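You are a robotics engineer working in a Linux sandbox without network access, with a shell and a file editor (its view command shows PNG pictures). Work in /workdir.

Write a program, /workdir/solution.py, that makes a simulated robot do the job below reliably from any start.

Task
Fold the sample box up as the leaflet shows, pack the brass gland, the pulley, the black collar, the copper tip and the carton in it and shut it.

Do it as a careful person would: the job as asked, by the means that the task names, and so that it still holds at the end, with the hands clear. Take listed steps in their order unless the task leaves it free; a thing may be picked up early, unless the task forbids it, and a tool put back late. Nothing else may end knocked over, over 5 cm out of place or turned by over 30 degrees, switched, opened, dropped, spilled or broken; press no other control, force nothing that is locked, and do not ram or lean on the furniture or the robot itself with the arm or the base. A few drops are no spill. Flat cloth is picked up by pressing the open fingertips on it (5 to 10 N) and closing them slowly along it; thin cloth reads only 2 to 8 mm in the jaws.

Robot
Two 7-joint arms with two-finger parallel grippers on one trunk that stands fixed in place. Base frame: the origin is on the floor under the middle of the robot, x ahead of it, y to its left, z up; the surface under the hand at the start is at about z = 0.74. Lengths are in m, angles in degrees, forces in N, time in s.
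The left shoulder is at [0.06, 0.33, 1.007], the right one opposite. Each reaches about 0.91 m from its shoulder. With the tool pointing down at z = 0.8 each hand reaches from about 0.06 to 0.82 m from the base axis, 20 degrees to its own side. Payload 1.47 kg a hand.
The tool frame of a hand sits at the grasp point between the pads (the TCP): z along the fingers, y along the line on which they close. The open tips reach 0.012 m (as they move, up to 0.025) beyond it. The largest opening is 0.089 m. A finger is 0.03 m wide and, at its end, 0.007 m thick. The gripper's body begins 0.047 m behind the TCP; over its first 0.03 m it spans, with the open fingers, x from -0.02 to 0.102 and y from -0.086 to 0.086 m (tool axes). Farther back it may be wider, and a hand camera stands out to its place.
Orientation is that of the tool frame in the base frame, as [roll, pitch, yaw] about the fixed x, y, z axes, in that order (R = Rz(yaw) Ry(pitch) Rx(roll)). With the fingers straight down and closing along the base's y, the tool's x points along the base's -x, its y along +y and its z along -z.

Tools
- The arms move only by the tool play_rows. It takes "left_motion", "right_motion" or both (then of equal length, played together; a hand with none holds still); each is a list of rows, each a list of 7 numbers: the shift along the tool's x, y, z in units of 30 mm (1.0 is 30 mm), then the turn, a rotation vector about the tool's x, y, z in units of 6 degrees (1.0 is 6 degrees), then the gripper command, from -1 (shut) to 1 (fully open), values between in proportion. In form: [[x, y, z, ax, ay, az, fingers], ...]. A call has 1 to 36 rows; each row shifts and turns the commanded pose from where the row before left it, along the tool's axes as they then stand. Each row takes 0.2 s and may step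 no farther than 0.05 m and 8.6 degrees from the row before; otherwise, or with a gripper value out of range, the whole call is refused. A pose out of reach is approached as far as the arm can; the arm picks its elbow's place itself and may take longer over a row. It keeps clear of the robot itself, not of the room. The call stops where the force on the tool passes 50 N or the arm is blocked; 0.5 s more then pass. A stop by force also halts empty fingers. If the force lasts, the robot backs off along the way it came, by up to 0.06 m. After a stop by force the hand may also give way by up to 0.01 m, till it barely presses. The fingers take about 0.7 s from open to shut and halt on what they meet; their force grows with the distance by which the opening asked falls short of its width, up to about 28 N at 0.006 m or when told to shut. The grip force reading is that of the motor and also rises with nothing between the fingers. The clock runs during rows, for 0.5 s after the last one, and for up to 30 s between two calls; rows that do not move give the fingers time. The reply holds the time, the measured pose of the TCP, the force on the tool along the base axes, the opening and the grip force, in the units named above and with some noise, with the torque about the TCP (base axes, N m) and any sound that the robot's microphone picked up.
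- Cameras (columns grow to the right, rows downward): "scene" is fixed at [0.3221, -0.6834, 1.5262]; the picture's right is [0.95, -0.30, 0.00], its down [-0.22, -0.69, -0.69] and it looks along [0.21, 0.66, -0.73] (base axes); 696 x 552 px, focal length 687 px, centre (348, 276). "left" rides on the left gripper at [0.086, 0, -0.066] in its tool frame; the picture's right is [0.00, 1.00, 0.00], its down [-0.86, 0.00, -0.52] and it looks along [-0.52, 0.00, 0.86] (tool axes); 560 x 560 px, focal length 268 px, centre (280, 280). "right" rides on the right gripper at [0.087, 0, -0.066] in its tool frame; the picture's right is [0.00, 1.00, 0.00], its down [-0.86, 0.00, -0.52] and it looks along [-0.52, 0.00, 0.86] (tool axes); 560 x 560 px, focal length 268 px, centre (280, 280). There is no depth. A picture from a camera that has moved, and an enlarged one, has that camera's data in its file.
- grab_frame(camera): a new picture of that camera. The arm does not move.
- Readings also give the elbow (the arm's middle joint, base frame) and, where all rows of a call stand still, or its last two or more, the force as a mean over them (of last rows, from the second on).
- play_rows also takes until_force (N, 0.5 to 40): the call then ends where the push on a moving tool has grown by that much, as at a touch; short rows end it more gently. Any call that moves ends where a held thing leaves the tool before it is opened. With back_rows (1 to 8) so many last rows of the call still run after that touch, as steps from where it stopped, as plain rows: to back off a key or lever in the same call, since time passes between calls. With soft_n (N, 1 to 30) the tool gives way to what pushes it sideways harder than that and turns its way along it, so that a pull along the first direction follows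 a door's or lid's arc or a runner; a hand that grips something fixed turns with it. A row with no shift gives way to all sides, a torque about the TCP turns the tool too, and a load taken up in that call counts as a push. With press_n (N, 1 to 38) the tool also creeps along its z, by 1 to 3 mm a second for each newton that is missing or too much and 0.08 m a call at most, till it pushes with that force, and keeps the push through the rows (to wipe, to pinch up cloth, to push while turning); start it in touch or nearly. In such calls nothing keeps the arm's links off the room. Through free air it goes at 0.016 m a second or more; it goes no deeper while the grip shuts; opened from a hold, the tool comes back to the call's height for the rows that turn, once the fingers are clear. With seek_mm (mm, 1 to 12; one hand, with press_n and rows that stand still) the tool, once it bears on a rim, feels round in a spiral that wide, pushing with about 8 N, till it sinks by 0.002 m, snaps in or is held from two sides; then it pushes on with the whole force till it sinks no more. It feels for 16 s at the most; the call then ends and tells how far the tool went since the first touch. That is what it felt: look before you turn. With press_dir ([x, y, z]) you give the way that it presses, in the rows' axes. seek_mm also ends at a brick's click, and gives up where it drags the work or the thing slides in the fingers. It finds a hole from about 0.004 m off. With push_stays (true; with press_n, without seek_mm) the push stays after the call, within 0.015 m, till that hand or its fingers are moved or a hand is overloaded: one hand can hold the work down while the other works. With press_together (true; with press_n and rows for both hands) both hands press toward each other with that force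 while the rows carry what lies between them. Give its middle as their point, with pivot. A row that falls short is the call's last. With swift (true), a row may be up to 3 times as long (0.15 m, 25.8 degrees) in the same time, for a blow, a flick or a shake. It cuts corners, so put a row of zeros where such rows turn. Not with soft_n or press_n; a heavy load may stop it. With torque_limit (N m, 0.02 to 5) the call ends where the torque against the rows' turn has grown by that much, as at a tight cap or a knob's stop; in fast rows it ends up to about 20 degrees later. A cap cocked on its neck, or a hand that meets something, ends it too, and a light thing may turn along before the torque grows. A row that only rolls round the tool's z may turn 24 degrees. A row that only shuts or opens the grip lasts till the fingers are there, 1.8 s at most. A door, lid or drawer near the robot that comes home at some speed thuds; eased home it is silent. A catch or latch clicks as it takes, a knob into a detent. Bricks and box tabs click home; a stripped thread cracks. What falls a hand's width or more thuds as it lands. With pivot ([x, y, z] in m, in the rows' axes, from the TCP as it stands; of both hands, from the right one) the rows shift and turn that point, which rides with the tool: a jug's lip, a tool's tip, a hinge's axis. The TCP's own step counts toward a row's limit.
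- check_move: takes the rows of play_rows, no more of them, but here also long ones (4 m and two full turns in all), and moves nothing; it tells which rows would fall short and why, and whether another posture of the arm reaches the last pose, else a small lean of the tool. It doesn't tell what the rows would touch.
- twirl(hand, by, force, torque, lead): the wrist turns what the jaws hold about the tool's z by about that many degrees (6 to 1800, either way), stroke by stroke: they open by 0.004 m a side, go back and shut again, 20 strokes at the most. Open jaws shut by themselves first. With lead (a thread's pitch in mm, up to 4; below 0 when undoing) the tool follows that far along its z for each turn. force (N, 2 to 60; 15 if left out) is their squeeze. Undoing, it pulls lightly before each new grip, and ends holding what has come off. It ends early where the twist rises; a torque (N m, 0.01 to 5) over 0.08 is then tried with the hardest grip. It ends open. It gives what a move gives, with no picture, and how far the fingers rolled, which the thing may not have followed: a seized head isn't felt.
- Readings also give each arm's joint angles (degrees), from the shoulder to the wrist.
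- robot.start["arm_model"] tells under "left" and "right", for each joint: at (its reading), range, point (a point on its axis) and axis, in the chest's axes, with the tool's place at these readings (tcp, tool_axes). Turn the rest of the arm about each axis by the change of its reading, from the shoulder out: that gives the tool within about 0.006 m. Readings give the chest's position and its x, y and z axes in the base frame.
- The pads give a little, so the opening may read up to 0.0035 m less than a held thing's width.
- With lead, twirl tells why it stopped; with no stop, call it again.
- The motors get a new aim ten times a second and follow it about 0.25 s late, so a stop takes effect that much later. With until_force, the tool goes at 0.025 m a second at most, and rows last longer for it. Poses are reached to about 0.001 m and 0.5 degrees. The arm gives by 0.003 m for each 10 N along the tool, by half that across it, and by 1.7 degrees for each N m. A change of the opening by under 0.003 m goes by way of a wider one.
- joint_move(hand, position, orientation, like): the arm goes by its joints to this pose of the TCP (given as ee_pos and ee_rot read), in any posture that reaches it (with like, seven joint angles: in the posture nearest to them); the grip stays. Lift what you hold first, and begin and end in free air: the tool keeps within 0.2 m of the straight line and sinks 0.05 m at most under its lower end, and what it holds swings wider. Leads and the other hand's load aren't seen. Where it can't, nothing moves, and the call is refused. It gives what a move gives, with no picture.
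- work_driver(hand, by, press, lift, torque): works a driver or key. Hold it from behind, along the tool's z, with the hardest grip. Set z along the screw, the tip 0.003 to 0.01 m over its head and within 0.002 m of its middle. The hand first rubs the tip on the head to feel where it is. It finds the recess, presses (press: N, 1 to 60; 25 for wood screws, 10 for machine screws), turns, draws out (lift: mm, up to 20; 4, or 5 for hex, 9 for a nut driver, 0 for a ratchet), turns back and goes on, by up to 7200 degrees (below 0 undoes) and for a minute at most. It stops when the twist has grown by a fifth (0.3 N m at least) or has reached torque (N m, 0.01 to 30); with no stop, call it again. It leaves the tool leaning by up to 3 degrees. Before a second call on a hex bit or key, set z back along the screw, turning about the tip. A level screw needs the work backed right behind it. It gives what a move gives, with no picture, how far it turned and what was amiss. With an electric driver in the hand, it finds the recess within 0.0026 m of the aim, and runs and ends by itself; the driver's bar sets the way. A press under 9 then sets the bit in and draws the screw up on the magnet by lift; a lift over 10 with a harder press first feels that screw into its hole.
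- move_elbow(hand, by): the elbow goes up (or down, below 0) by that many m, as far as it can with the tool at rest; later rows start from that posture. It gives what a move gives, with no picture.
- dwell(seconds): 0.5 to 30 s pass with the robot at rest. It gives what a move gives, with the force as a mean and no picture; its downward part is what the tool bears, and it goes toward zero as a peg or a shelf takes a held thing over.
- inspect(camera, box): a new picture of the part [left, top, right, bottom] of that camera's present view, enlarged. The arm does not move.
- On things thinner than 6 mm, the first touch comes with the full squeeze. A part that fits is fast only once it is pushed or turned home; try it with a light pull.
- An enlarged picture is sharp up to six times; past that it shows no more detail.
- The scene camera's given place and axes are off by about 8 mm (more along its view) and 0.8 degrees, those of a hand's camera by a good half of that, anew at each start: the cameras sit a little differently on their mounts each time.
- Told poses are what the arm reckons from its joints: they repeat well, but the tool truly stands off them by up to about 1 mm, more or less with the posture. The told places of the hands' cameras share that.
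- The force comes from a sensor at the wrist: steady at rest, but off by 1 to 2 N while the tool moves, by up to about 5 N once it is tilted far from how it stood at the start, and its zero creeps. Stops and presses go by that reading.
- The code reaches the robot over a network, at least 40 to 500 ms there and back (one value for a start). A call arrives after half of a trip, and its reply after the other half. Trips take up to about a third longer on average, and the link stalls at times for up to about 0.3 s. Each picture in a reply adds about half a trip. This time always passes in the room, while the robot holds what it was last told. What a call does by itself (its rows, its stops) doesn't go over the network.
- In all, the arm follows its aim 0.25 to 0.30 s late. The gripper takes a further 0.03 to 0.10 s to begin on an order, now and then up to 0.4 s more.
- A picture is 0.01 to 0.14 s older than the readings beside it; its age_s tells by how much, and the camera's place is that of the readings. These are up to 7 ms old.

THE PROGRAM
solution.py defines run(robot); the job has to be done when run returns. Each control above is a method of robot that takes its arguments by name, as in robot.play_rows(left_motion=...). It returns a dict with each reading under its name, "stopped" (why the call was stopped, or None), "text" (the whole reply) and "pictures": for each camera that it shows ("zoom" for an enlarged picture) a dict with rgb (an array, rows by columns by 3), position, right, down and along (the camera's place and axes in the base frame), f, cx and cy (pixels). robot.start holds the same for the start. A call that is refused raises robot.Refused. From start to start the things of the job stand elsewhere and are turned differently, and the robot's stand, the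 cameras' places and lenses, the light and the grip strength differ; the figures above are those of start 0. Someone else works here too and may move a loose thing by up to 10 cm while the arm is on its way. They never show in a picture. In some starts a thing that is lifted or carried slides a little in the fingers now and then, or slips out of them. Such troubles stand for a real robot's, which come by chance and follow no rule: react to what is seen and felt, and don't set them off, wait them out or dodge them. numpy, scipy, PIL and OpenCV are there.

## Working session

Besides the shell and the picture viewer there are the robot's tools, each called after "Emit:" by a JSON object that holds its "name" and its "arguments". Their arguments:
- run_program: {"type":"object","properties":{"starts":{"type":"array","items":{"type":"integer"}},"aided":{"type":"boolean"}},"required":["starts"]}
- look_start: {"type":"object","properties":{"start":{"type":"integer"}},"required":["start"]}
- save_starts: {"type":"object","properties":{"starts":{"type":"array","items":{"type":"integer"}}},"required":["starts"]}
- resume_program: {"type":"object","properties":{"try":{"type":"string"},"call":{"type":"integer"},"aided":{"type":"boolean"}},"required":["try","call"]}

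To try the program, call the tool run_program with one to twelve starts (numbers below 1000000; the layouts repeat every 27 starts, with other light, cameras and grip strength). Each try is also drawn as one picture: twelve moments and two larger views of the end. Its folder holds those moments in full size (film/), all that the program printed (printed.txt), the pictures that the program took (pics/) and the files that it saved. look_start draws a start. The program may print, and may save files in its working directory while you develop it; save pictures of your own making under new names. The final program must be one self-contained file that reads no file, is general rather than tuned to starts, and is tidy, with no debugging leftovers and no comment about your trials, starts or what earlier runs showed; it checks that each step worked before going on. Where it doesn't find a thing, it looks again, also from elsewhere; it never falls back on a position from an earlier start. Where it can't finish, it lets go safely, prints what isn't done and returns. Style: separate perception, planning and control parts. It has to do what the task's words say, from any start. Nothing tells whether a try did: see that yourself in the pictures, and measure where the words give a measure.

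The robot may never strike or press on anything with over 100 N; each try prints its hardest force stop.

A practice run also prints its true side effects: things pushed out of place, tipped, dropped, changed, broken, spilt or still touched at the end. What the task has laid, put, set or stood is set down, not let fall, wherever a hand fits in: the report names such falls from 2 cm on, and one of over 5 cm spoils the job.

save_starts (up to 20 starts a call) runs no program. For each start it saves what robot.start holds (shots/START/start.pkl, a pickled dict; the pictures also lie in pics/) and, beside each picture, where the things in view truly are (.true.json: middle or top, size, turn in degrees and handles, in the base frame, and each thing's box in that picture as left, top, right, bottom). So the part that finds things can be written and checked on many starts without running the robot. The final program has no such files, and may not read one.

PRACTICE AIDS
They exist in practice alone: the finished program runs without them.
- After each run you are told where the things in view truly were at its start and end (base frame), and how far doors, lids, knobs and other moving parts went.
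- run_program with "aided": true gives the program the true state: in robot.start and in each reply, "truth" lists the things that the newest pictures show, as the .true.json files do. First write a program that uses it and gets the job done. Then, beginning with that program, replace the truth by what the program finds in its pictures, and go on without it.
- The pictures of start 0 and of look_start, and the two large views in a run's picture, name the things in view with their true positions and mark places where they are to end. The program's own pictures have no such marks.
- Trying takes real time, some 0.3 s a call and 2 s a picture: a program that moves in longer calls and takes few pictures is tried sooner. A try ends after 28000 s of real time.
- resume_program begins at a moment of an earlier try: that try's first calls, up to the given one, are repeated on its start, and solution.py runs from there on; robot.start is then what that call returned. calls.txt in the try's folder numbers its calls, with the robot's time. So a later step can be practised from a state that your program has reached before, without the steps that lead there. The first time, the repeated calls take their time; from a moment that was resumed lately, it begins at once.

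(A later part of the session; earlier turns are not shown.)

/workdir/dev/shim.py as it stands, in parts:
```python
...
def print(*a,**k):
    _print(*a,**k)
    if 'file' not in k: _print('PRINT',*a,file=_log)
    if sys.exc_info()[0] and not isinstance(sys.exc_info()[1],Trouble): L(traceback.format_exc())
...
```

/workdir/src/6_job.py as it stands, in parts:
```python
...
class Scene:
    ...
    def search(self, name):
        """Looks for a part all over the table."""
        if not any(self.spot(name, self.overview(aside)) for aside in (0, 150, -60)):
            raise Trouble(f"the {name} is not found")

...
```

```bash
cd /workdir; cat src/1_base.py src/2_models.py; cat src/3_perception.py
```

```text
"""Folds a mailer box from its flat blank, packs five parts in it and shuts it.

Lengths are in mm, angles in degrees, forces in N. The box frame has its origin on the table under the
middle of the box's floor: u points to the lid, v to the left, w up.
"""
import itertools
import re
from collections import namedtuple
from contextlib import contextmanager, suppress
from functools import partial

import cv2
import numpy as np
from scipy.optimize import least_squares
from scipy.spatial.transform import Rotation

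# ======================================================================================================
# Geometry
# ======================================================================================================

TABLE_Z = 740.0
HANDS = ("left", "right")
SIGN = {"left": 1, "right": -1}
OTHER = {"left": "right", "right": "left"}
U, V, W = np.eye(3)
DOWN = np.diag([-1.0, 1.0, -1.0])


class Trouble(Exception):
    """A step did not work."""


def vec(*values):
    return np.array(values, float)


def sin(angle):
    return np.sin(np.radians(angle))


def cos(angle):
    return np.cos(np.radians(angle))


def wrap(angle, period=360):
    return (angle + period / 2) % period - period / 2


def turn(axis, angle):
    return Rotation.from_rotvec(np.radians(angle) * np.asarray(axis) / np.linalg.norm(axis)).as_matrix()


def heading(direction):
    return np.degrees(np.arctan2(direction[1], direction[0]))


class Place(namedtuple("Place", "x y yaw")):
    """A frame that lies on the table."""

    @property
    def axes(self):
        c, s = cos(self.yaw), sin(self.yaw)
        return np.array([[c, -s, 0], [s, c, 0], [0, 0, 1]])

    @property
    def xy(self):
        return vec(self.x, self.y)

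    def to_base(self, points):
        return np.asarray(points, float) @ self.axes.T + (self.x, self.y, TABLE_Z)

    def to_local(self, points):
        return (np.asarray(points, float) - (self.x, self.y, TABLE_Z)) @ self.axes


ROOM = Place(0.0, 0.0, 0.0)


def prism(outline, low, high):
    return np.array([(x, y, z) for z in (low, high) for x, y in outline], float)


def rectangle(x0, x1, y0, y1):
    return [(x0, y0), (x1, y0), (x1, y1), (x0, y1)]


def disc(diameter, corners=24):
    return [(diameter / 2 * cos(a), diameter / 2 * sin(a)) for a in np.arange(corners) * 360 / corners]


# ======================================================================================================
# Models of the box, the parts and the gripper: each is a list of convex solids
# ======================================================================================================

CARD = 3.0
Panel = namedtuple("Panel", "parent hinge outward outlines")


def box_panels():
    """The blank, panel by panel: the panel it hangs on, a point of the crease, the way it extends."""
    panels = {
        "floor": Panel(None, None, None, [rectangle(-69.1, 69.2, -86.6, 86.6)]),
        "front wall": Panel("floor", -69.1 * U, -U, [rectangle(-114, -69.1, -87.7, 87.7)]),
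        "wall top": Panel("front wall", -114 * U, -U, [rectangle(-120.8, -114, -85, 85)]),
        "inner wall": Panel("wall top", -120.8 * U, -U, [
            [(-120.8, -83.6), (-120.8, 83.6), (-163.2, 80.6), (-163.2, -80.6)],
            rectangle(-166.2, -160, 32, 63), rectangle(-166.2, -160, -63, -32)]),
        "back wall": Panel("floor", 69.2 * U, U, [rectangle(69.2, 114.3, -86.2, 86.2)]),
        "lid": Panel("back wall", 114.3 * U, U, [rectangle(114.3, 242.6, -82.5, 82.5)]),
        "flap": Panel("lid", 242.6 * U, U, [[(242.6, -77), (242.6, 77), (278.1, 65.3), (278.1, -65.3)]]),
    }
    for side, s in SIGN.items():
        def mirrored(outline):
            return [[(u, s * v) for u, v in outline]]
        panels[side + " side"] = Panel("floor", s * 86.6 * V, s * V, mirrored(rectangle(-66.1, 66.1, 86.6, 131.2)))
        panels[side + " front ear"] = Panel(side + " side", -65.6 * U, -U, mirrored(
            [(-65.6, 89.5), (-123.8, 89.5), (-123.8, 119), (-104.3, 129), (-65.6, 129)]))
        panels[side + " back ear"] = Panel(side + " side", 65.7 * U, U, mirrored(
            [(65.7, 89.5), (118, 89.5), (118, 119), (98.3, 129), (65.7, 129)]))
        panels[side + " wing"] = Panel("lid", s * 81.6 * V, s * V, mirrored(
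            [(120.3, 81.6), (121.6, 88.5), (126.7, 96.2), (134.8, 103.5), (146, 110.7), (160.7, 118.5),
             (220.7, 118.5), (234.5, 81.6)]))
    return panels


PANELS = box_panels()


def box_solids(folds):
    """The solids of each panel in the box frame, with the creases at the given angles."""
    frames, solids = {}, {}
    for name, panel in PANELS.items():
        axes, shift = frames.get(panel.parent, (np.eye(3), np.zeros(3)))
        if folds.get(name):
            hinge, bend = panel.hinge + CARD / 2 * W, turn(np.cross(panel.outward, W), folds[name])
            axes, shift = axes @ bend, shift + axes @ (hinge - bend @ hinge)
        frames[name] = axes, shift
        solids[name] = [prism(outline, 0, CARD) @ axes.T + shift for outline in panel.outlines]
    return solids


def joined(solids):
    return [solid for group in solids.values() for solid in group]


# face: height of the face that shows its outline from above. stub, bore: diameters of what stands on it and of
# the hole in it. width: between the jaws, along the part's own y.
# period: the turn after which it looks the same. tint: log red/green, log blue/green, range of log brightness.
Part = namedtuple("Part", "outline face stub bore width height period tint")
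PARTS = {
    "pulley": Part(disc(48), 20, 0, 8, 48, 20, 0, (0.0, 0.0, 0.1, 0.9)),
    "carton": Part(rectangle(-29, 29, -18, 18), 22, 0, 0, 36, 22, 180, (-0.28, 0.36, -0.7, -0.1)),
    "black collar": Part(disc(38), 18, 0, 22, 38, 18, 0, (0.0, 0.0, -1.3, -0.2)),
    "brass gland": Part(disc(37, 6), 12, 24, 0, 32, 26, 60, (0.22, -0.72, -0.6, 0.5)),
    "copper tip": Part(disc(28), 20, 12, 0, 28, 30, 0, (0.55, -0.46, -0.8, 0.3)),
}


def part_solids(name, place, floor=0.0):
    part = PARTS[name]
    solids = [prism(part.outline, floor, floor + part.face)]
    if part.stub:
        solids.append(prism(disc(part.stub), floor, floor + part.height))
    return [place.to_base(solid) for solid in solids]


def fingertip_reach(gap):
    """How far the fingertips stand beyond the TCP: the fingers swing on 55 mm links."""
    return np.sqrt(55 ** 2 - (gap / 2 - 9) ** 2) - 29.9


def gripper_solids(gap):
    """The fingers, their links and the gripper's body in the tool frame."""
    def block(xs, ys, zs):
        return np.array(list(itertools.product(xs, ys, zs)), float)
    tip, half = fingertip_reach(gap), gap / 2
    solids = [block((-38, 38), (-50, 50), (-47, -100))]
    for s in (-1, 1):
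        knuckle = block((-14, 14), (s * (half + 4), s * (half + 44)), (tip - 58, tip - 70))
        solids.append(np.vstack([block((-15, 15), (s * half, s * (half + 6)), (tip, tip - 42)),
                                 block((-11, 11), (s * half, s * (half + 13)), (tip - 9,)), knuckle]))
        solids.append(np.vstack([knuckle, block((-14, 14), (s * 14, s * 48), (-78, -98))]))
    return solids


# ======================================================================================================
# Perception
# ======================================================================================================

CELL = 3.0
Table = namedtuple("Table", "near far right left obstacles")
Fit = namedtuple("Fit", "values count agreement error")
Sighting = namedtuple("Sighting", "agreement place angles")


class Grid:
    """A raster of the table's plane: rows along x, columns along y."""

    def __init__(self, x0, x1, y0, y1, cell=CELL):
        self.origin, self.cell = vec(x0, y0), cell
        self.x, self.y = np.meshgrid(np.arange(x0, x1, cell), np.arange(y0, y1, cell), indexing="ij")

    @classmethod
    def around(cls, xy, radius, cell=CELL):
        radius = cell * round(radius / cell)
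        return cls(xy[0] - radius, xy[0] + radius + cell / 2, xy[1] - radius, xy[1] + radius + cell / 2, cell)

    def points(self, height):
        return np.stack([self.x, self.y, np.full(self.x.shape, TABLE_Z + height)], -1)

    def fill(self, outlines):
        return filled(self.x.shape, [((np.asarray(o)[:, :2] - self.origin) / self.cell)[:, ::-1] for o in outlines])


def filled(shape, point_sets):
    """A mask of the convex hulls of sets of (column, row) points."""
    mask = np.zeros(shape, np.uint8)
    for points in point_sets:
        hull = cv2.convexHull(np.round(np.clip(points, -4000, 4000) * 16).astype(np.int32))
        cv2.fillConvexPoly(mask, hull, 1, shift=4)
    return mask


def grown(mask, radius):
    return cv2.dilate(mask.astype(np.uint8), cv2.getStructuringElement(cv2.MORPH_ELLIPSE, (2 * radius + 1,) * 2)) > 0


def sample(image, pixels):
    pixels = np.nan_to_num(pixels, nan=-9).astype(np.float32)
    return cv2.remap(image.astype(np.float32), pixels[..., 0], pixels[..., 1], cv2.INTER_LINEAR)


class Eye:
    """What is learnt about one hand's camera: the error of its mount, and how it renders table and card."""

    def __init__(self):
        self.mount = np.zeros(6)
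        self.table = self.card = self.grey = None

    def learn_colours(self, views):
        grid = Grid(450, 800, -450, 450, 8)
        tints = np.vstack([view.on_plane(view.tint, grid, 0)[view.on_plane(view.clear, grid, 0) > 0.99]
                           for view in views])
        self.table = np.median(tints[tints[:, 0] < np.median(tints[:, 0]) + 0.1], axis=0)
        self.card, self.grey = self.table + (0.49, -0.27, 0.03), self.table + (0.3, 0.03, 0)
        for radius in (0.2, 0.1):
            alike = np.linalg.norm((tints - self.card)[:, :2], axis=1) < radius
            if alike.sum() > 50:
                self.card = np.median(tints[alike], axis=0)


class View:
    """One picture of a hand's camera. `screens` are solids that hide the scene: the grippers."""

    def __init__(self, picture, eye, screens):
        self.eye, self.focal = eye, picture["f"]
        self.centre = vec(picture["cx"], picture["cy"]) - 0.5
        self.position = np.array(picture["position"]) * 1000
        self.axes = np.array([picture["right"], picture["down"], picture["along"]])
        light = np.log(cv2.GaussianBlur(picture["rgb"].astype(np.float32), (0, 0), 0.8) + 4)
        self.tint = np.dstack([light[..., 0] - light[..., 1], light[..., 2] - light[..., 1], light[..., 1]])
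        self.shape = self.tint.shape[:2]
        self.clear = ~grown(self.silhouette(screens), 12)

    def project(self, points, mount=None):
        mount = self.eye.mount if mount is None else mount
        local = ((points - self.position) @ self.axes.T - mount[:3]) @ Rotation.from_rotvec(
            np.radians(mount[3:])).as_matrix()
        depth = np.where(local[..., 2:] > 10, local[..., 2:], np.nan)
        return self.centre + self.focal * local[..., :2] / depth

    def silhouette(self, solids):
        corners = [self.project(solid) for solid in solids]
        corners = [c[~np.isnan(c[:, 0])] for c in corners]
        return filled(self.shape, [c for c in corners if len(c) > 2])

    def on_plane(self, image, grid, height):
        return sample(image, self.project(grid.points(height)))

    def distance(self, tint):
        return np.linalg.norm(self.tint[..., :2] - tint[:2], axis=-1)

    def is_table(self):
        return (self.distance(self.eye.table) < 0.14) & (self.tint[..., 2] > self.eye.table[2] - 1.0) & self.clear

    def card_score(self):
        """1 on card, -1 on the table or, away from it, on the grey room; 0 on anything else."""
        def against(ground):
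            axis = (self.eye.card - ground)[:2]
            offset = self.tint[..., :2] - (self.eye.card + ground)[:2] / 2
            along = offset @ axis * 2 / (axis @ axis)
            across = np.abs(offset @ vec(-axis[1], axis[0])) / np.linalg.norm(axis)
            return np.clip(along, -1, 1) * ((across < 0.15) & (np.abs(along) < 2.2))
        return np.where(grown(self.is_table(), 12), against(self.eye.table), against(self.eye.grey)) * self.clear

    def thing_score(self, ground):
        """-1 on what has the ground's tint, 1 on anything else."""
        dark = ground[2] - self.tint[..., 2]
        return np.clip(np.maximum((self.distance(ground) - 0.18) / 0.1, (dark - 0.85) / 0.25), -1, 1) * self.clear

    def part_score(self, name):
        """1 where no known colour is nearer than that part's, down to 0 where one is clearly nearer."""
        grey, tints = self.eye.grey, [part.tint for part in PARTS.values()]
        tints += [(*(ground - grey)[:2], -1.3, 0.2) for ground in (self.eye.table, self.eye.card)]
        red, blue, light = np.moveaxis(self.tint - grey, -1, 0)
        misses = np.array([(red - r) ** 2 + (blue - b) ** 2 + 0.1 * (light - np.clip(light, low, high)) ** 2
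                           for r, b, low, high in tints])
        return np.clip(1 - (misses[list(PARTS).index(name)] - misses.min(0)) / 0.04, 0, 1) * self.clear


def outline_edges(view, solids, score, search):
    """Walks round the solids' silhouette and finds where `score` steps from 1 to -1 across it.

    Gives, for each point found: the two corners it lies between and how far along, the outward normal, and
    the pixel of the step; also the share of the points looked at for which a step was found."""
    covered = view.silhouette(solids)
    rows, first = [], 0
    for solid in solids:
        corners = view.project(solid)
        if not np.isnan(corners).any():
            hull = cv2.convexHull(corners.astype(np.float32), returnPoints=False)[:, 0]
            for a, b in zip(hull, np.roll(hull, -1)):
                side = corners[b] - corners[a]
                length = np.linalg.norm(side)
                if 1.5 < length < 3000:
                    normal = vec(side[1], -side[0]) / length
                    normal *= np.sign(normal @ (corners[a] - corners.mean(0)))
                    count = int(length / 5) + 1
                    rows += [(first + a, first + b, (k + 0.5) / count, *normal) for k in range(count)]
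        first += len(solid)
    if not rows:
        return np.zeros((0, 7)), 0.0
    rows = np.array(rows)
    pixels = view.project(edge_points(solids, rows))
    steps = np.arange(-search - 3, search + 3.1, 0.5)
    lines = pixels[:, None] + steps[None, :, None] * rows[:, None, 3:5]
    profile = sample(score, lines)
    outer = sample(covered, lines)[:, (steps > 1.6) & (steps < 5)].max(1) < 0.5
    outer &= (np.abs(profile) > 0.3).mean(1) > 0.7
    means = cv2.blur(profile, (5, 1))
    inside, outside = means[:, 2:-10], means[:, 10:-2]
    steps = steps[6:-6]
    best = np.argmax(np.minimum(inside, 0.7) - np.maximum(outside, -0.7) - 0.3 * np.abs(profile[:, 6:-6])
                     - 0.1 * np.abs(steps) / search, axis=1)
    index = np.arange(len(rows))
    found = outer & (inside[index, best] > 0.35) & (outside[index, best] < -0.35)
    before, here, after = (profile[index, best + 6 + k] for k in (-1, 0, 1))
    shift = steps[best] + np.clip(here / np.maximum(before - after, 0.1), -0.7, 0.7)
    edges = np.column_stack([rows, pixels + shift[:, None] * rows[:, 3:5]])
    return edges[found], found.sum() / max(outer.sum(), 1)


def edge_points(solids, edges):
    corners, along = np.vstack(solids), edges[:, 2:3]
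    return corners[edges[:, 0].astype(int)] * (1 - along) + corners[edges[:, 1].astype(int)] * along


def fit_outline(views, scores, model, start, spread, searches):
    """Adjusts a model's values until its silhouette lies on the edges in the views.

    model(values) gives the solids and, for each view, its camera's mount."""
    start = values = np.array(start, float)
    for search in searches:
        solids, mounts = model(values)
        for view, mount in zip(views, mounts):
            view.eye.mount = mount
        edges, shares = zip(*[outline_edges(view, solids, score, search) for view, score in zip(views, scores)])

        def misses(trial):
            solids, mounts = model(trial)
            return np.concatenate([((view.project(edge_points(solids, e), mount) - e[:, 5:7]) * e[:, 3:5]).sum(1)
                                   for view, e, mount in zip(views, edges, mounts)] + [(trial - start) / spread])
        values = least_squares(misses, values, loss="cauchy", f_scale=max(0.7, search / 4), max_nfev=12).x
    errors = np.abs(misses(values)[:-len(start)])
    counts = [len(e) for e in edges]
    if not len(errors):
        return Fit(values, 0, 0.0, np.inf)
    return Fit(values, len(errors), np.mean(errors < 1.5) * np.average(shares, weights=counts), errors.mean())


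def best_match(grid, image, template_of, yaws, allowed=True):
    """The allowed place at which a turned template, centred on its middle cell, correlates best with the image."""
    best = (-np.inf, None)
    for yaw in yaws:
        response = allowed * cv2.filter2D(image.astype(np.float32), -1, template_of(yaw).astype(np.float32),
                                          borderType=cv2.BORDER_REPLICATE)
        cell = np.unravel_index(np.argmax(response), response.shape)
        if response[cell] > best[0]:
            best = response[cell], Place(grid.x[cell], grid.y[cell], yaw)
    return best


def fused(views, images, grid, height):
    """The mean of the views' images on a level plane."""
    seen = sum(view.on_plane(view.clear, grid, height) for view in views)
    return sum(view.on_plane(image, grid, height) for view, image in zip(views, images)) / np.maximum(seen, 1)


def search_box(views, folds, yaws=range(0, 360, 3)):
    """The box's rough place anywhere on the table, by its outline from above; None if nothing matches."""
    grid, stamp = Grid(60, 1100, -700, 700, 5), Grid.around((0, 0), 320, 5)
    solids = joined(box_solids(folds))
    card = fused(views, [view.card_score() for view in views], grid, CARD)

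    def template(yaw):
        inside = stamp.fill([Place(0, 0, yaw).to_base(solid) for solid in solids]) > 0
        return (2.0 * inside - grown(inside, 3)) / inside.sum()
    score, place = best_match(grid, card, template, yaws)
    return place if score > 0.4 else None


def fit_box(views, place, folds, loose=(), searches=(16, 8, 4, 3)):
    """Refines the box's place and the angles of the `loose` creases."""
    mounts = [view.eye.mount for view in views]

    def model(values):
        solids = joined(box_solids({**folds, **dict(zip(loose, values[3:]))}))
        return [Place(*values[:3]).to_base(solid) for solid in solids], mounts
    fit = fit_outline(views, [view.card_score() for view in views], model, [*place, *(folds[n] for n in loose)],
                      [6, 6, 3] + [6] * len(loose), searches)
    return Place(*fit.values[:3]), dict(zip(loose, fit.values[3:])), fit


def measure_fold(views, place, folds, name):
    """The angle of one crease at which the box covers most card and least table; in doubt, the expected one."""
    scores = [view.card_score() for view in views]

    def merit(angle):
        solids = [place.to_base(solid) for solid in joined(box_solids({**folds, name: angle}))]
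        return (sum(score[view.silhouette(solids) > 0].sum() for view, score in zip(views, scores))
                - 2 * abs(angle - folds.get(name, 0)))
    return max(range(0, 109, 4), key=merit)


def sight_box(views, rough, folds, springy, unknown):
    """Fits the box from a rough place on. Springy creases stand about as thought, unknown ones at any angle."""
    if rough is None:
        return Sighting(0.0, None, {})
    place, folds = fit_box(views, rough, folds, searches=(16, 8))[0], dict(folds)
    for name in unknown:
        folds[name] = measure_fold(views, place, folds, name)
    place, angles, fit = fit_box(views, place, folds, sorted({*springy, *unknown}))
    return Sighting(fit.agreement * (fit.count > 40), place._replace(yaw=wrap(place.yaw)), angles)


def calibrate(views, place, doubt):
    """Finds the flat blank's place together with the errors of the cameras' mounts."""
    eyes = list(dict.fromkeys(view.eye for view in views))
    solids = joined(box_solids({}))

    def model(values):
        mounts = dict(zip(eyes, values[3:].reshape(-1, 6)))
        return [Place(*values[:3]).to_base(solid) for solid in solids], [mounts[view.eye] for view in views]
    fit = fit_outline(views, [view.card_score() for view in views], model,
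                      np.concatenate([place] + [eye.mount for eye in eyes]),
                      [20, 20, 10] + ([doubt] * 3 + [doubt / 8] * 3) * len(eyes), (16, 10, 5, 3, 3))
    for eye, mount in zip(eyes, fit.values[3:].reshape(-1, 6)):
        eye.mount = mount
    return Place(*fit.values[:3]), fit


def find_table(views, blank):
    """The table's rims, and the outlines of large things that stand on it."""
    grid = Grid(100, 1200, -800, 800, 4)
    votes = [view.on_plane(view.is_table(), grid, 0) > 0.5 for view in views]
    seen = sum(view.on_plane(view.clear, grid, 0) > 0.99 for view in views)
    _, labels, stats, _ = cv2.connectedComponentsWithStats(
        cv2.morphologyEx((sum(votes) > 0.4 * seen).astype(np.uint8), cv2.MORPH_OPEN, np.ones((5, 5))))
    top = np.isin(labels, 1 + np.flatnonzero(stats[1:, cv2.CC_STAT_AREA] > 1000))
    if top.sum() < 10000:
        return None
    columns, rows = top.sum(0) > 20, top.sum(1) > 20
    near = np.percentile(np.where(top, grid.x, np.inf).min(0)[columns], 35)
    far = np.percentile(np.where(top, grid.x, -np.inf).max(0)[columns], 75)
    right = np.percentile(np.where(top, grid.y, np.inf).min(1)[rows], 20)
    left = np.percentile(np.where(top, grid.y, -np.inf).max(1)[rows], 80)
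    hidden = (seen > 0) & (sum(votes) == 0) & ~grown(grid.fill(map(blank.to_base, joined(box_solids({})))), 2)
    hidden &= (grid.x > near + 20) & (grid.x < far - 30) & (grid.y > right + 20) & (grid.y < left - 20)
    cores = cv2.morphologyEx(hidden.astype(np.uint8), cv2.MORPH_OPEN, np.ones((19, 19)))
    count, labels = cv2.connectedComponents(cores)
    obstacles = []
    for k in range(1, count):
        whole = hidden & grown(labels == k, 8)
        obstacles.append(cv2.convexHull(np.float32([grid.x[whole], grid.y[whole]]).T)[:, 0].astype(float))
    return Table(near, far, right, left, obstacles)


def search_part(views, name, grid, table, others):
    """A part's rough place on the table, by its colour and size; None if it isn't there."""
    part = PARTS[name]
    stamp = Grid.around((0, 0), 48, grid.cell)
    colour = fused(views, [view.part_score(name) for view in views], grid, part.face) * ~grown(grid.fill(others), 1)
    allowed = grid.fill([rectangle(table.near, table.far - 60, table.right + 40, table.left - 40)]) > 0
    allowed &= ~grown(grid.fill(table.obstacles), 3)

    def template(yaw):
        inside = stamp.fill([Place(0, 0, yaw).to_base(prism(part.outline, 0, 0))]) > 0
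        ring = grown(inside, round(12 / grid.cell)) & ~inside
        inside &= np.hypot(stamp.x, stamp.y) >= part.bore / 2
        return inside / inside.sum() - ring / ring.sum()
    score, place = best_match(grid, colour, template, np.arange(0, part.period or 1, 7.5), allowed)
    return place if score > 0.45 else None


def fit_part(view, name, place, floor=0.0):
    """Refines a part's place in a view from nearly above it. Blur may make the part look a little larger or smaller."""
    score, period = view.thing_score(view.eye.card if floor else view.eye.table), PARTS[name].period

    def model(values):
        solids = part_solids(name, Place(*values[:3]), floor)
        middle, size = solids[0].mean(0), 1 + 0.05 * np.tanh(values[3])
        return [middle + size * (solid - middle) for solid in solids], [view.eye.mount]
    fits = [fit_outline([view], [score], model, [*place.xy, place.yaw + turned, 0], [8, 8, 15 if period else 0.01, 0.5],
                        (8, 4, 3)) for turned in ((0, -20, 20) if period else (0,))]
    fit = max(fits, key=lambda fit: fit.agreement - 0.2 * fit.error)
    return Place(*fit.values[:3]), fit
```

```bash
cd /workdir; cat dev/shim.py; cat tools/build.py; cat tools/lib.py; ls runs/102_start24 runs/102_start26; ls runs/102_start24/pics | tail -30; ls runs/102_start24/film
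```

```text
# ---- dev shim ----
import pickle, os, sys, time, traceback
np.set_printoptions(precision=1,suppress=True,linewidth=220)
_M={}; exec(open('/workdir/dev/model.py').read(),_M) if False else exec(MODEL_SRC,_M)
_log=open('log.txt','w',buffering=1)
def L(*a): print(*a,file=_log)
_print=print
def print(*a,**k):
    _print(*a,**k)
    if 'file' not in k: _print('PRINT',*a,file=_log)
    if sys.exc_info()[0] and not isinstance(sys.exc_info()[1],Trouble): L(traceback.format_exc())
class Spy:
    def __init__(s,r,n): s.r=r; s.n=n; s.start=r.start; s.Refused=r.Refused; s.T={}; s.job=None; s.ways={}; s.seen={}; s.pressing=False; s.see(r.start); s.shown={}
    def see(s,o):
        if o.get('truth'):
            s.T={k:t for k,t in s.T.items() if k=='sample box'}
            for t in o['truth']:
                s.T[t['name']]=t; n=t['name']
                if n in PARTS or n=='sample box':
                    c=np.array(t['centre'])*1000; old=s.seen.get(n); s.seen[n]=c
                    if old is not None and np.linalg.norm(c-old)>15 and not (s.job and (s.job.arms.carrying==n or n=='sample box' and s.pressing)): L('   MOVED',n,c-old,'tilt',t['tilt'])
    def true_box(s):
        T=s.T; b=T.get('sample box')
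        if not b: return None
        yaw=b['yaw']+90
        for n1,n2,k in(('left side','right side',-90),('back wall','front wall',0)):
            if 'sample box '+n1 in T and 'sample box '+n2 in T:
                d=np.array(T['sample box '+n1]['pivot'])-T['sample box '+n2]['pivot']; y=heading(d)+k
                if abs(wrap(y-yaw))<1.2: yaw=yaw+wrap(y-yaw)/2
        return Place(b['centre'][0]*1000,b['centre'][1]*1000,yaw)
    def state(s):
        tb=s.true_box(); sc=s.job.scene; out=''
        if tb and sc.box:
            sh=lambda n:''.join(w[0] for w in n[11:].split())
            now={sh(n):round(t['now']) for n,t in s.T.items() if 'now' in t}
            out=' '.join(f'{k}={v}' for k,v in now.items() if abs(v-s.shown.get(k,0))>=2); s.shown.update({k:v for k,v in now.items() if abs(v-s.shown.get(k,0))>=2})
            d=sc.box.to_local(tb.to_base(np.zeros(3))); b=s.T['sample box']
            out+=f" box({d[0]:.0f},{d[1]:.0f};{wrap(tb.yaw-sc.box.yaw):.1f}"+(f" tilt{b['tilt']}" if b['tilt'] else '')+')'
        return out
    def joints(s,h,o):
        J=np.array(o[h+'_joint angles']); old=s.shown.get(h,J*0)
        if abs(J[2]-old[2])<30 and not(np.abs(J[[0,2,4,6]]).max()>170 and np.abs(J-old).max()>20): return ''
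        s.shown[h]=J; return ' J'+str([round(x) for x in J]).replace(' ','')
    def __getattr__(s,name):
        f=getattr(s.r,name)
        def call(**kw):
            s.n+=1; s.pressing='press_n' in kw or name=='play_rows' and 0<s.job.arms.reply['right_finger_gap']<.02 and s.job.arms.reply['right_gripper_force']>10; o=f(**kw); s.see(o)
            if name=='play_rows':
                a=s.job.arms; fr=s.job.scene.box if s.job.station else ROOM; hs=[h for h in HANDS if h+'_motion' in kw]
                W_={h:s.ways[h] if h in hs else [a.measured(h)] for h in HANDS}; n=max(map(len,W_.values()))
                cl=min(_M['clearance'](*[W_[h][min(k,len(W_[h])-1)] for h in HANDS]) for k in range(n))
                a.reply=o; parts=[]
                for h in hs:
                    H=Hand(a,h,fr); F=H.force
                    parts.append(f"{h[0].upper()}({','.join('%.0f'%x for x in tip_of(H.pose))})g{H.pose.gap:.1f}"+(f" F({','.join('%.0f'%x for x in F)})" if np.linalg.norm(F)>1.5 else '')+s.joints(h,o))
                extra=[l[:150] for l in o['text'].split('\n') if not re.match(r'(left|right)(_| joints allow)|chest|time_s|stop',l)]
                st=o['stopped'] or ''; st='touch' if 'as much' in st else 'LEFT-TOOL' if 'held thing' in st else st[:90]
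                held=''
                if a.carrying in s.T:
                    t=s.T[a.carrying]; P=a.measured(hs[0]); held=f"held{(np.array(t['centre'])*1000-tip_of(P))@P.axes} t{t['tilt']}"
                L(s.n,'%.0fs'%o['time_s'],*parts,st,'P%d'%kw['press_n'] if 'press_n' in kw else '',s.state(),held,*extra,f'!!CLEAR {cl:.0f}' if cl<8 else '')
            elif name in('move_elbow','joint_move'): L(s.n,'%.0fs'%o['time_s'],name,kw['hand'],o[kw['hand']+'_joint angles'],o['stopped'] or '')
            return o
        return call
def _spy_methods():
    rows=Arms.rows
    def rows2(self,hand,way): self.robot.ways[hand]=way; return rows(self,hand,way)
    Arms.rows=rows2
    lb=Scene.locate_box
    def lb2(self,views,creases=()):
        _last['ag']=[]; ok=False
        try: lb(self,views,creases); ok=True
        finally: L('   FIT',ok,'a',_last['ag'],vec(*self.box),{k:round(v) for k,v in self.folds.items() if k in self.springy},self.arms.robot.state())
    Scene.locate_box=lb2
    sp_=Scene.spot
    def spot2(self,name,views,near=None):
        ok=sp_(self,name,views,near); sp=self.arms.robot; p=self.parts.get(name); f=_last['fit']; t=sp.T.get(name)
        L('   SPOT',name,ok,ok and vec(*p),f'n{f.count} a{f.agreement:.2f}',*( ['err',vec(p.x-t['centre'][0]*1000,p.y-t['centre'][1]*1000,wrap(p.yaw-t['yaw']-30*('gland' in name),PARTS[name].period or .001)),'tilt',t['tilt']] if t and ok else [])); return ok
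    Scene.spot=spot2
_last={}
_fo=fit_outline
def fit_outline(*a,**k): _last['fit']=_fo(*a,**k); return _last['fit']
_fp=fit_part
def fit_part(*a,**k): r=_fp(*a,**k); _last['fit']=r[1]; return r
_sb=sight_box
def sight_box(*a): r=_sb(*a); _last['ag'].append(round(float(r.agreement),2)); return r
_cal=calibrate
def calibrate(views,place,doubt):
    p,f=_cal(views,place,doubt); L('   CAL',vec(*p),f'n{f.count} a{f.agreement:.2f}',np.round(f.values[3:],2).tolist()); return p,f
_spy_methods()
def _dump(job,k):
    sc=job.scene; a=job.arms
    plain=lambda x:{n:tuple(v) for n,v in x.items()}
    st=dict(k=k,n=a.robot.n,aim=plain(a.aim),zero=a.force_zero,eyes={h:vars(e) for h,e in sc.eyes.items()},table=sc.table and tuple(sc.table),box=sc.box and tuple(sc.box),folds=sc.folds,parts=plain(sc.parts),springy=sc.springy,
        stations=job.stations and [(tuple(s.place),tuple(s.lookout),s.area) for s in job.stations],station=job.station and (tuple(job.station.place),tuple(job.station.lookout),job.station.area),
        extra={n:v for n,v in vars(job).items() if n not in('arms','scene','stations','station')})
    pickle.dump(st,open(f'state{k}.pkl','wb'))
def _load(job,st):
    sc=job.scene; a=job.arms
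    a.aim={h:Pose(*v) for h,v in st['aim'].items()}; a.force_zero=st['zero']
    for h in HANDS: vars(sc.eyes[h]).update({'grey':st['eyes'][h]['table']+(0.3,0.03,0),**st['eyes'][h]} if st['eyes'][h]['table'] is not None else {})
    sc.table=st['table'] and Table(*st['table']); sc.box=st['box'] and Place(*st['box']); sc.folds=st['folds']; sc.parts={n:Place(*v) for n,v in st['parts'].items()}; sc.springy=st['springy']
    S=lambda s:Station(Place(*s[0]),Lookout(*s[1]) if type(s[1]) is tuple else s[1],s[2])
    job.stations=st['stations'] and [S(s) for s in st['stations']]; job.station=st['station'] and S(st['station']); vars(job).update(st['extra'])
    if job.stations and type(job.stations[0].lookout) is int:
        k=[s.lookout for s in job.stations].index(job.station.lookout) if job.station else None; old=job.stations
        job.stations=choose_stations(sc.table,old[0].place); job.stations[0]=job.stations[0]._replace(place=old[0].place); job.station=job.station and job.stations[k]
def run(robot):
    st=pickle.loads(STATE) if STATE else None
    if 'left_ee_pos' not in robot.start: robot.start=robot.dwell(seconds=0.5); st['n']+=1
    spy=Spy(robot,st['n'] if st else 0); job=spy.job=Job(spy); k0=0
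    if st: _load(job,st); k0=st['k']
    if 'experiment' in globals(): return experiment(job)
    steps=job.steps()
    for k in range(k0,min(len(steps),STOP)):
        _dump(job,k); L(f'## {k} {steps[k][0]} (resume at call {spy.n})')
        try: ok=job.carry_out(*steps[k])
        except Exception: L(traceback.format_exc()); raise
        if k==0 and ok: L('   table',vec(*job.scene.table[:4]),'stations',[vec(*s.place) for s in job.stations],'obst',[(o.min(0),o.max(0)) for o in job.scene.table.obstacles])
        if not ok: print('FAILED at',k,steps[k][0]); break
    else: _dump(job,k+1); L(f'## {k+1} end (resume at call {spy.n})'); print('reached',k+1)
    if STOP>len(steps): job.leave()
def snap(job,name,pt=(0,0,30),size=260,cam='scene'):
    from PIL import Image
    r=job.arms.robot; p=r.grab_frame(camera=cam)['pictures'][cam] if cam!='scene' or 'scene' not in _last else _last['scene']; _last[cam]=p
    q=(job.scene.box.to_base(pt)/1000-p['position'])@np.array([p['right'],p['down'],p['along']]).T; c=vec(p['cx'],p['cy'])+p['f']*q[:2]/q[2]; h=p['f']*size/2000/q[2]
    z=r.inspect(camera=cam,box=[int(np.clip(x,0,550 if cam!="scene" or i%2 else 690)) for i,x in enumerate((c[0]-h,c[1]-h,c[0]+h,c[1]+h))])['pictures']['zoom']; Image.fromarray(z['rgb']).save(name+'.png')
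def resync(job,n,hands=HANDS):
    a=job.arms; a.robot.n=n
    for h in hands: a.aim[h]=a.measured(h)
"""build.py final | build.py [stop=N] [from=RUN:STEP] [tries=N] [x=experiment.py]"""
import sys,glob,pickle,os
os.chdir('/workdir')
src=''.join(open(f).read() for f in sorted(glob.glob('src/*.py')))
if sys.argv[1:]!=['final']:
    o=dict(a.split('=') for a in sys.argv[1:]); state=None
    if 'from' in o:
        r,k=o['from'].split(':'); d=glob.glob(f'runs/{r}*')[0]; state=open(f'{d}/state{k}.pkl','rb').read(); print('resume',os.path.basename(d),'call',pickle.loads(state)['n'])
    src+=f"\nMODEL_SRC={open('dev/model.py').read()!r}\nSTATE={state!r}\nSTOP={o.get('stop',99)}\nTRIES={o.get('tries','TRIES')}\n"+open('dev/shim.py').read()
    if 'x' in o: src+=open(o['x']).read()
open('solution.py','w').write(src); compile(src,'solution.py','exec')
import pickle,json,glob,sys,os,time
for _f in ('1_base','2_models','3_perception','4_planning','5_control','6_job'):
    _p=f'/workdir/src/{_f}.py'
    if os.path.exists(_p): exec(compile(open(_p).read(),_p,'exec'))
np.set_printoptions(precision=1,suppress=True,linewidth=200)
def load_eyes(st):
    eyes={h:Eye() for h in HANDS}
    for h in HANDS: vars(eyes[h]).update({'grey':st['eyes'][h]['table']+(0.3,0.03,0),**st['eyes'][h]})
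    return eyes
def own_screens(pic,gap=89):
    A=np.array([pic['right'],pic['down'],pic['along']]); C=np.array([[0,1,0],[-.856,0,-.517],[-.517,0,.856]]); R=A.T@C
    p=np.array(pic['position'])*1000-R@vec(86,0,-66)
    return [s@R.T+p for s in gripper_solids(gap)]
def true_box(T): b=T['sample box']; return Place(b['centre'][0]*1000,b['centre'][1]*1000,b['yaw']+90)
def shot_truth(s):
    T={}
    for f in glob.glob(f'/workdir/shots/{s}/pics/*.true.json'):
        for t in json.load(open(f))['things']: T[t['name']]=t
    return T
def overlay(view,rgb,solids,col=(255,0,0),k=1):
    im=cv2.resize(rgb,None,fx=k,fy=k,interpolation=cv2.INTER_CUBIC) if rgb.shape[0]==view.shape[0] else rgb
    for s in solids:
        c=view.project(s)
        if not np.isnan(c).any(): cv2.polylines(im,[cv2.convexHull(np.round(((c+.5)*k-.5)*16).astype(np.int32))],True,col,1,cv2.LINE_AA,4)
    return im
runs/102_start24:
calls.txt
film
film.png
pics
printed.txt
solution.py

runs/102_start26:
calls.txt
film
film.png
pics
printed.txt
solution.py
684_right.json
684_right.png
687_left.json
687_left.png
688_right.json
688_right.png
690_left.json
690_left.png
691_right.json
691_right.png
693_left.json
693_left.png
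694_right.json
694_right.png
698_left.json
698_left.png
699_right.json
699_right.png
701_left.json
701_left.png
702_right.json
702_right.png
704_left.json
704_left.png
705_right.json
705_right.png
710_left.json
710_left.png
711_right.json
711_right.png
00_0s.png
01_48s.png
02_85s.png
03_148s.png
04_210s.png
05_292s.png
06_408s.png
07_567s.png
08_744s.png
09_925s.png
10_1093s.png
11_1273s.png
```

View /workdir/runs/102_start24/film.png

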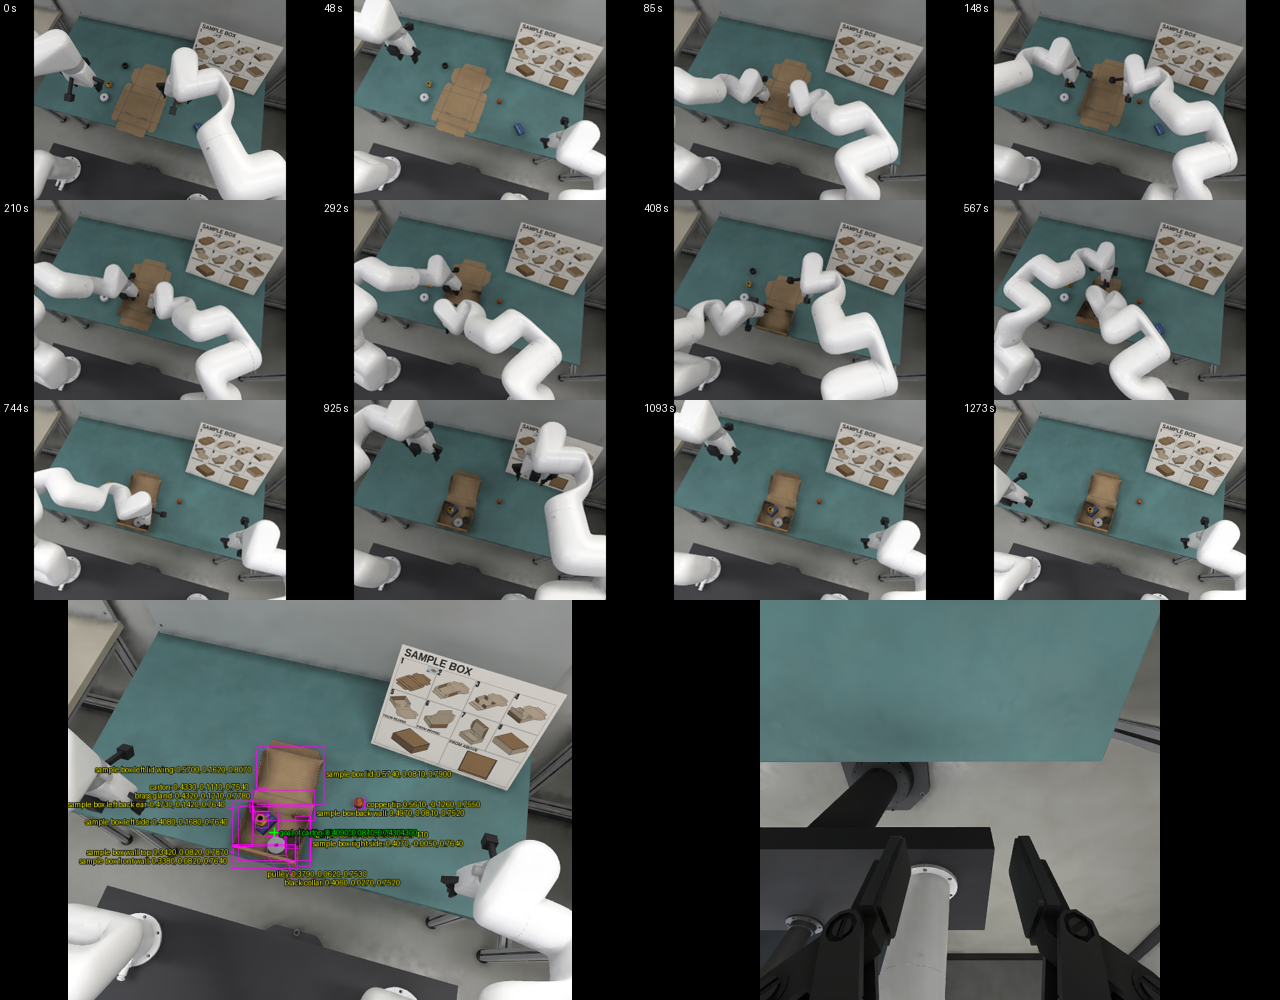

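View /workdir/runs/102_start26/film.png

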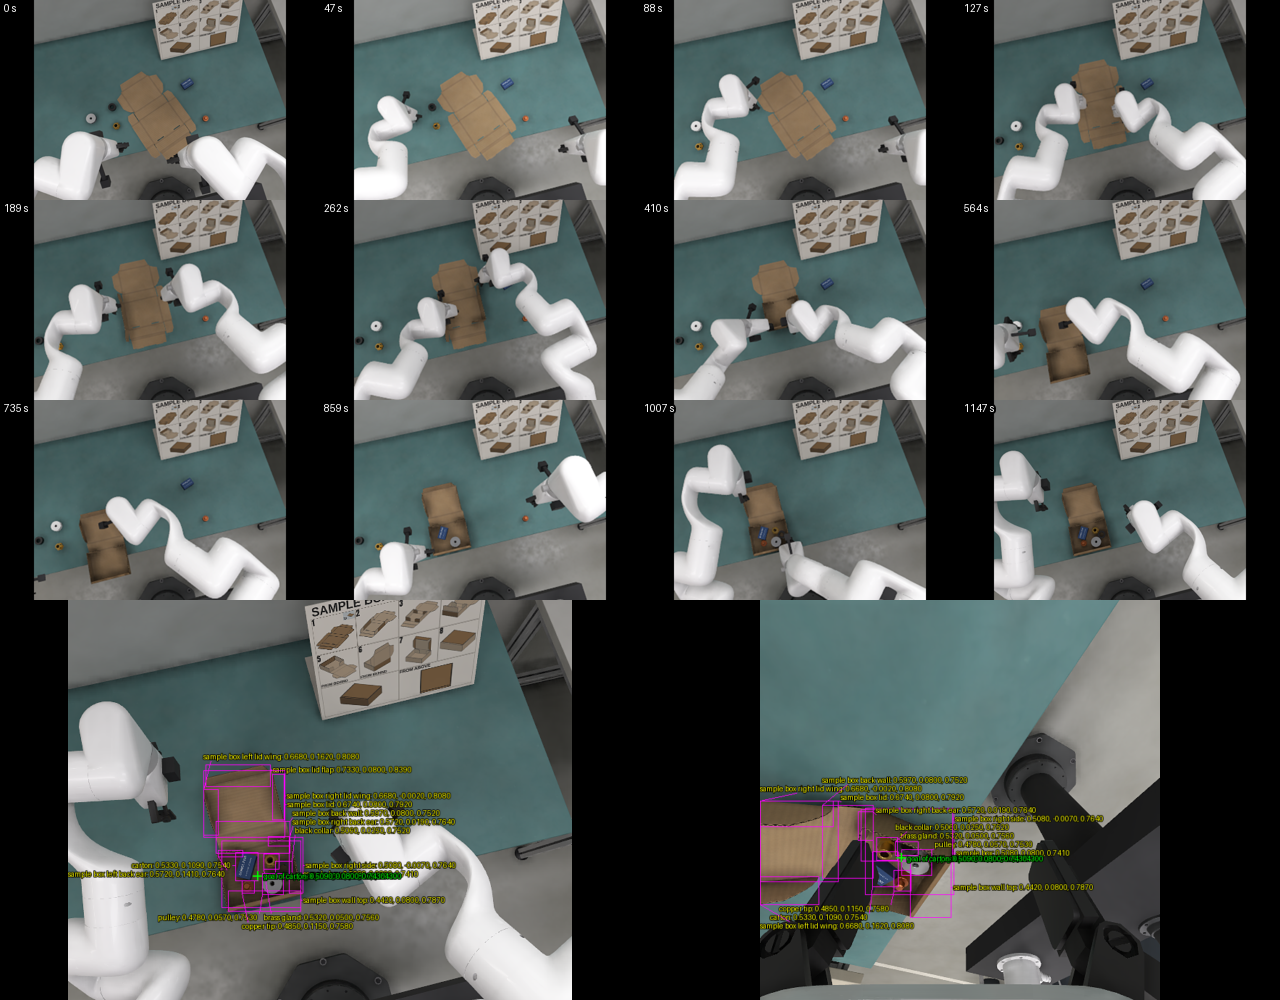

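```bash
cd /workdir; wc -l runs/102_start2[46]/calls.txt; grep -n -i "stop\|left the" runs/102_start24/calls.txt | tail -20 | cut -c1-200; sed -n 500,570p runs/102_start24/calls.txt | cut -c1-130
```

```text
  667 runs/102_start24/calls.txt
  592 runs/102_start26/calls.txt
 1259 total
500 972.9 s play_rows
501 980.6 s play_rows
502 980.8 s grab_frame
503 981.1 s grab_frame
504 984.0 s play_rows
505 985.1 s play_rows
506 989.2 s play_rows
507 990.5 s move_elbow
508 992.6 s joint_move
509 994.0 s play_rows
510 995.1 s play_rows
511 998.4 s play_rows
512 999.5 s move_elbow
513 1001.6 s joint_move
514 1004.2 s play_rows
515 1005.3 s play_rows
516 1008.2 s play_rows
517 1008.4 s grab_frame
518 1010.7 s play_rows
519 1013.0 s play_rows
520 1013.2 s grab_frame
521 1013.6 s grab_frame
522 1019.2 s play_rows
523 1019.5 s grab_frame
524 1019.8 s grab_frame
525 1022.0 s play_rows
526 1022.3 s grab_frame
527 1022.7 s grab_frame
528 1024.3 s play_rows
529 1029.8 s play_rows
530 1030.0 s grab_frame
531 1030.4 s grab_frame
532 1036.0 s play_rows
533 1036.2 s grab_frame
534 1036.6 s grab_frame
535 1038.8 s play_rows
536 1039.0 s grab_frame
537 1039.3 s grab_frame
538 1041.3 s play_rows
539 1047.0 s play_rows
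540 1047.2 s grab_frame
541 1047.5 s grab_frame
542 1053.2 s play_rows
543 1053.4 s grab_frame
544 1053.7 s grab_frame
545 1056.6 s play_rows
546 1056.8 s grab_frame
547 1057.1 s grab_frame
548 1058.9 s play_rows
549 1060.8 s play_rows
550 1062.3 s play_rows
551 1070.1 s play_rows
552 1070.3 s grab_frame
553 1070.6 s grab_frame
554 1073.3 s play_rows
555 1074.5 s play_rows
556 1077.8 s play_rows
557 1079.3 s move_elbow
558 1081.1 s joint_move
559 1082.5 s play_rows
560 1083.6 s play_rows
561 1086.9 s play_rows
562 1088.0 s move_elbow
563 1090.4 s joint_move
564 1092.8 s play_rows
565 1093.9 s play_rows
566 1096.6 s play_rows
567 1096.8 s grab_frame
568 1099.1 s play_rows
569 1101.6 s play_rows
570 1101.8 s grab_frame
```

```bash
cd /workdir; python3 - <<'E'
import glob,re
seen={}
for f in sorted(glob.glob('runs/*/log.txt')):
    m=re.search(r'   table (\[.*?\]) stations (.*) obst',open(f).read())
    if m:
        s=int(f.split('start')[1].split('/')[0].split('_')[0]); seen[s%27]=(f.split('/')[1],m[1],re.sub(r'array|\s+',' ',m[2]))
for k in sorted(seen): print(k,*seen[k])
E
python3 tools/build.py stop=1
```

```text
0 100_start54 [ 284.  956. -548.  740.] [ ([464., 190., 0.]),  ([370., 190., 0.]),  ([370., 170., 0.])]
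1 100_start55 [ 332. 1008. -740.  548.] [ ([512., 0., 0.]),  ([370., 10., 0.]),  ([407., 10., 0.])]
2 100_start56 [ 232.  908. -648.  644.] [ ([440., 60., 0.]),  ([370., 60., 0.]),  ([370., 60., 0.])]
3 100_start57 [ 328. 1004. -644.  644.] [ ([508., 60., 0.]),  ([390., 70., 0.]),  ([403., 70., 0.])]
4 100_start58 [ 332. 1008. -740.  548.] [ ([512., 0., 0.]),  ([370., 10., 0.]),  ([407., 10., 0.])]
5 096_start32 [ 280.  952. -548.  736.] [ ([460., 90., 0.]),  ([370., 90., 0.]),  ([370., 90., 0.])]
6 097_start33 [ 384. 1056. -544.  744.] [ ([564., 70., 0.]),  ([394., 90., 0.]),  ([459., 80., 0.])]
7 096_start34 [ 280.  956. -740.  544.] [ ([460., 0., 0.]),  ([360., 0., 0.]),  ([370., 0., 0.])]
8 099_start35 [ 328. 1004. -696.  596.] [ ([508., 0., 0.]),  ([370., 10., 0.]),  ([403., 10., 0.])]
9 098_start36 [ 232.  908. -740.  544.] [ ([440., 20., 0.]),  ([370., 20., 0.]),  ([370., 20., 0.])]
10 097_start37 [ 332. 1008. -648.  644.] [ ([512., 60., 0.]),  ([390., 70., 0.]),  ([407., 70., 0.])]
11 097_start38 [ 280.  952. -600.  692.] [ ([460., 20., 0.]),  ([370., 20., 0.]),  ([370., 20., 0.])]
12 099_start39 [ 232.  908. -596.  692.] [ ([440., 150., 0.]),  ([370., 150., 0.]),  ([370., 150., 0.])]
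13 097_start40 [ 328. 1008. -696.  592.] [ ([508., 0., 0.]),  ([370., 10., 0.]),  ([403., 10., 0.])]
14 099_start41 [ 384. 1060. -696.  600.] [ ([564., 0., 0.]),  ([374., 20., 0.]),  ([459., 80., 0.])]
15 098_start42 [ 384. 1060. -744.  544.] [ ([564., 0., 0.]),  ([374., 20., 0.]),  ([459., 80., 0.])]
16 098_start43 [ 280.  956. -596.  692.] [ ([460., 80., 0.]),  ([370., 80., 0.]),  ([370., 80., 0.])]
17 100_start71 [ 384. 1056. -596.  696.] [ ([564., 60., 0.]),  ([394., 90., 0.]),  ([459., 80., 0.])]
18 100_start45 [ 280.  956. -548.  744.] [ ([460., 190., 0.]),  ([370., 190., 0.]),  ([370., 170., 0.])]
19 100_start46 [ 232.  904. -744.  544.] [ ([440., 0., 0.]),  ([360., 0., 0.]),  ([370., 0., 0.])]
```

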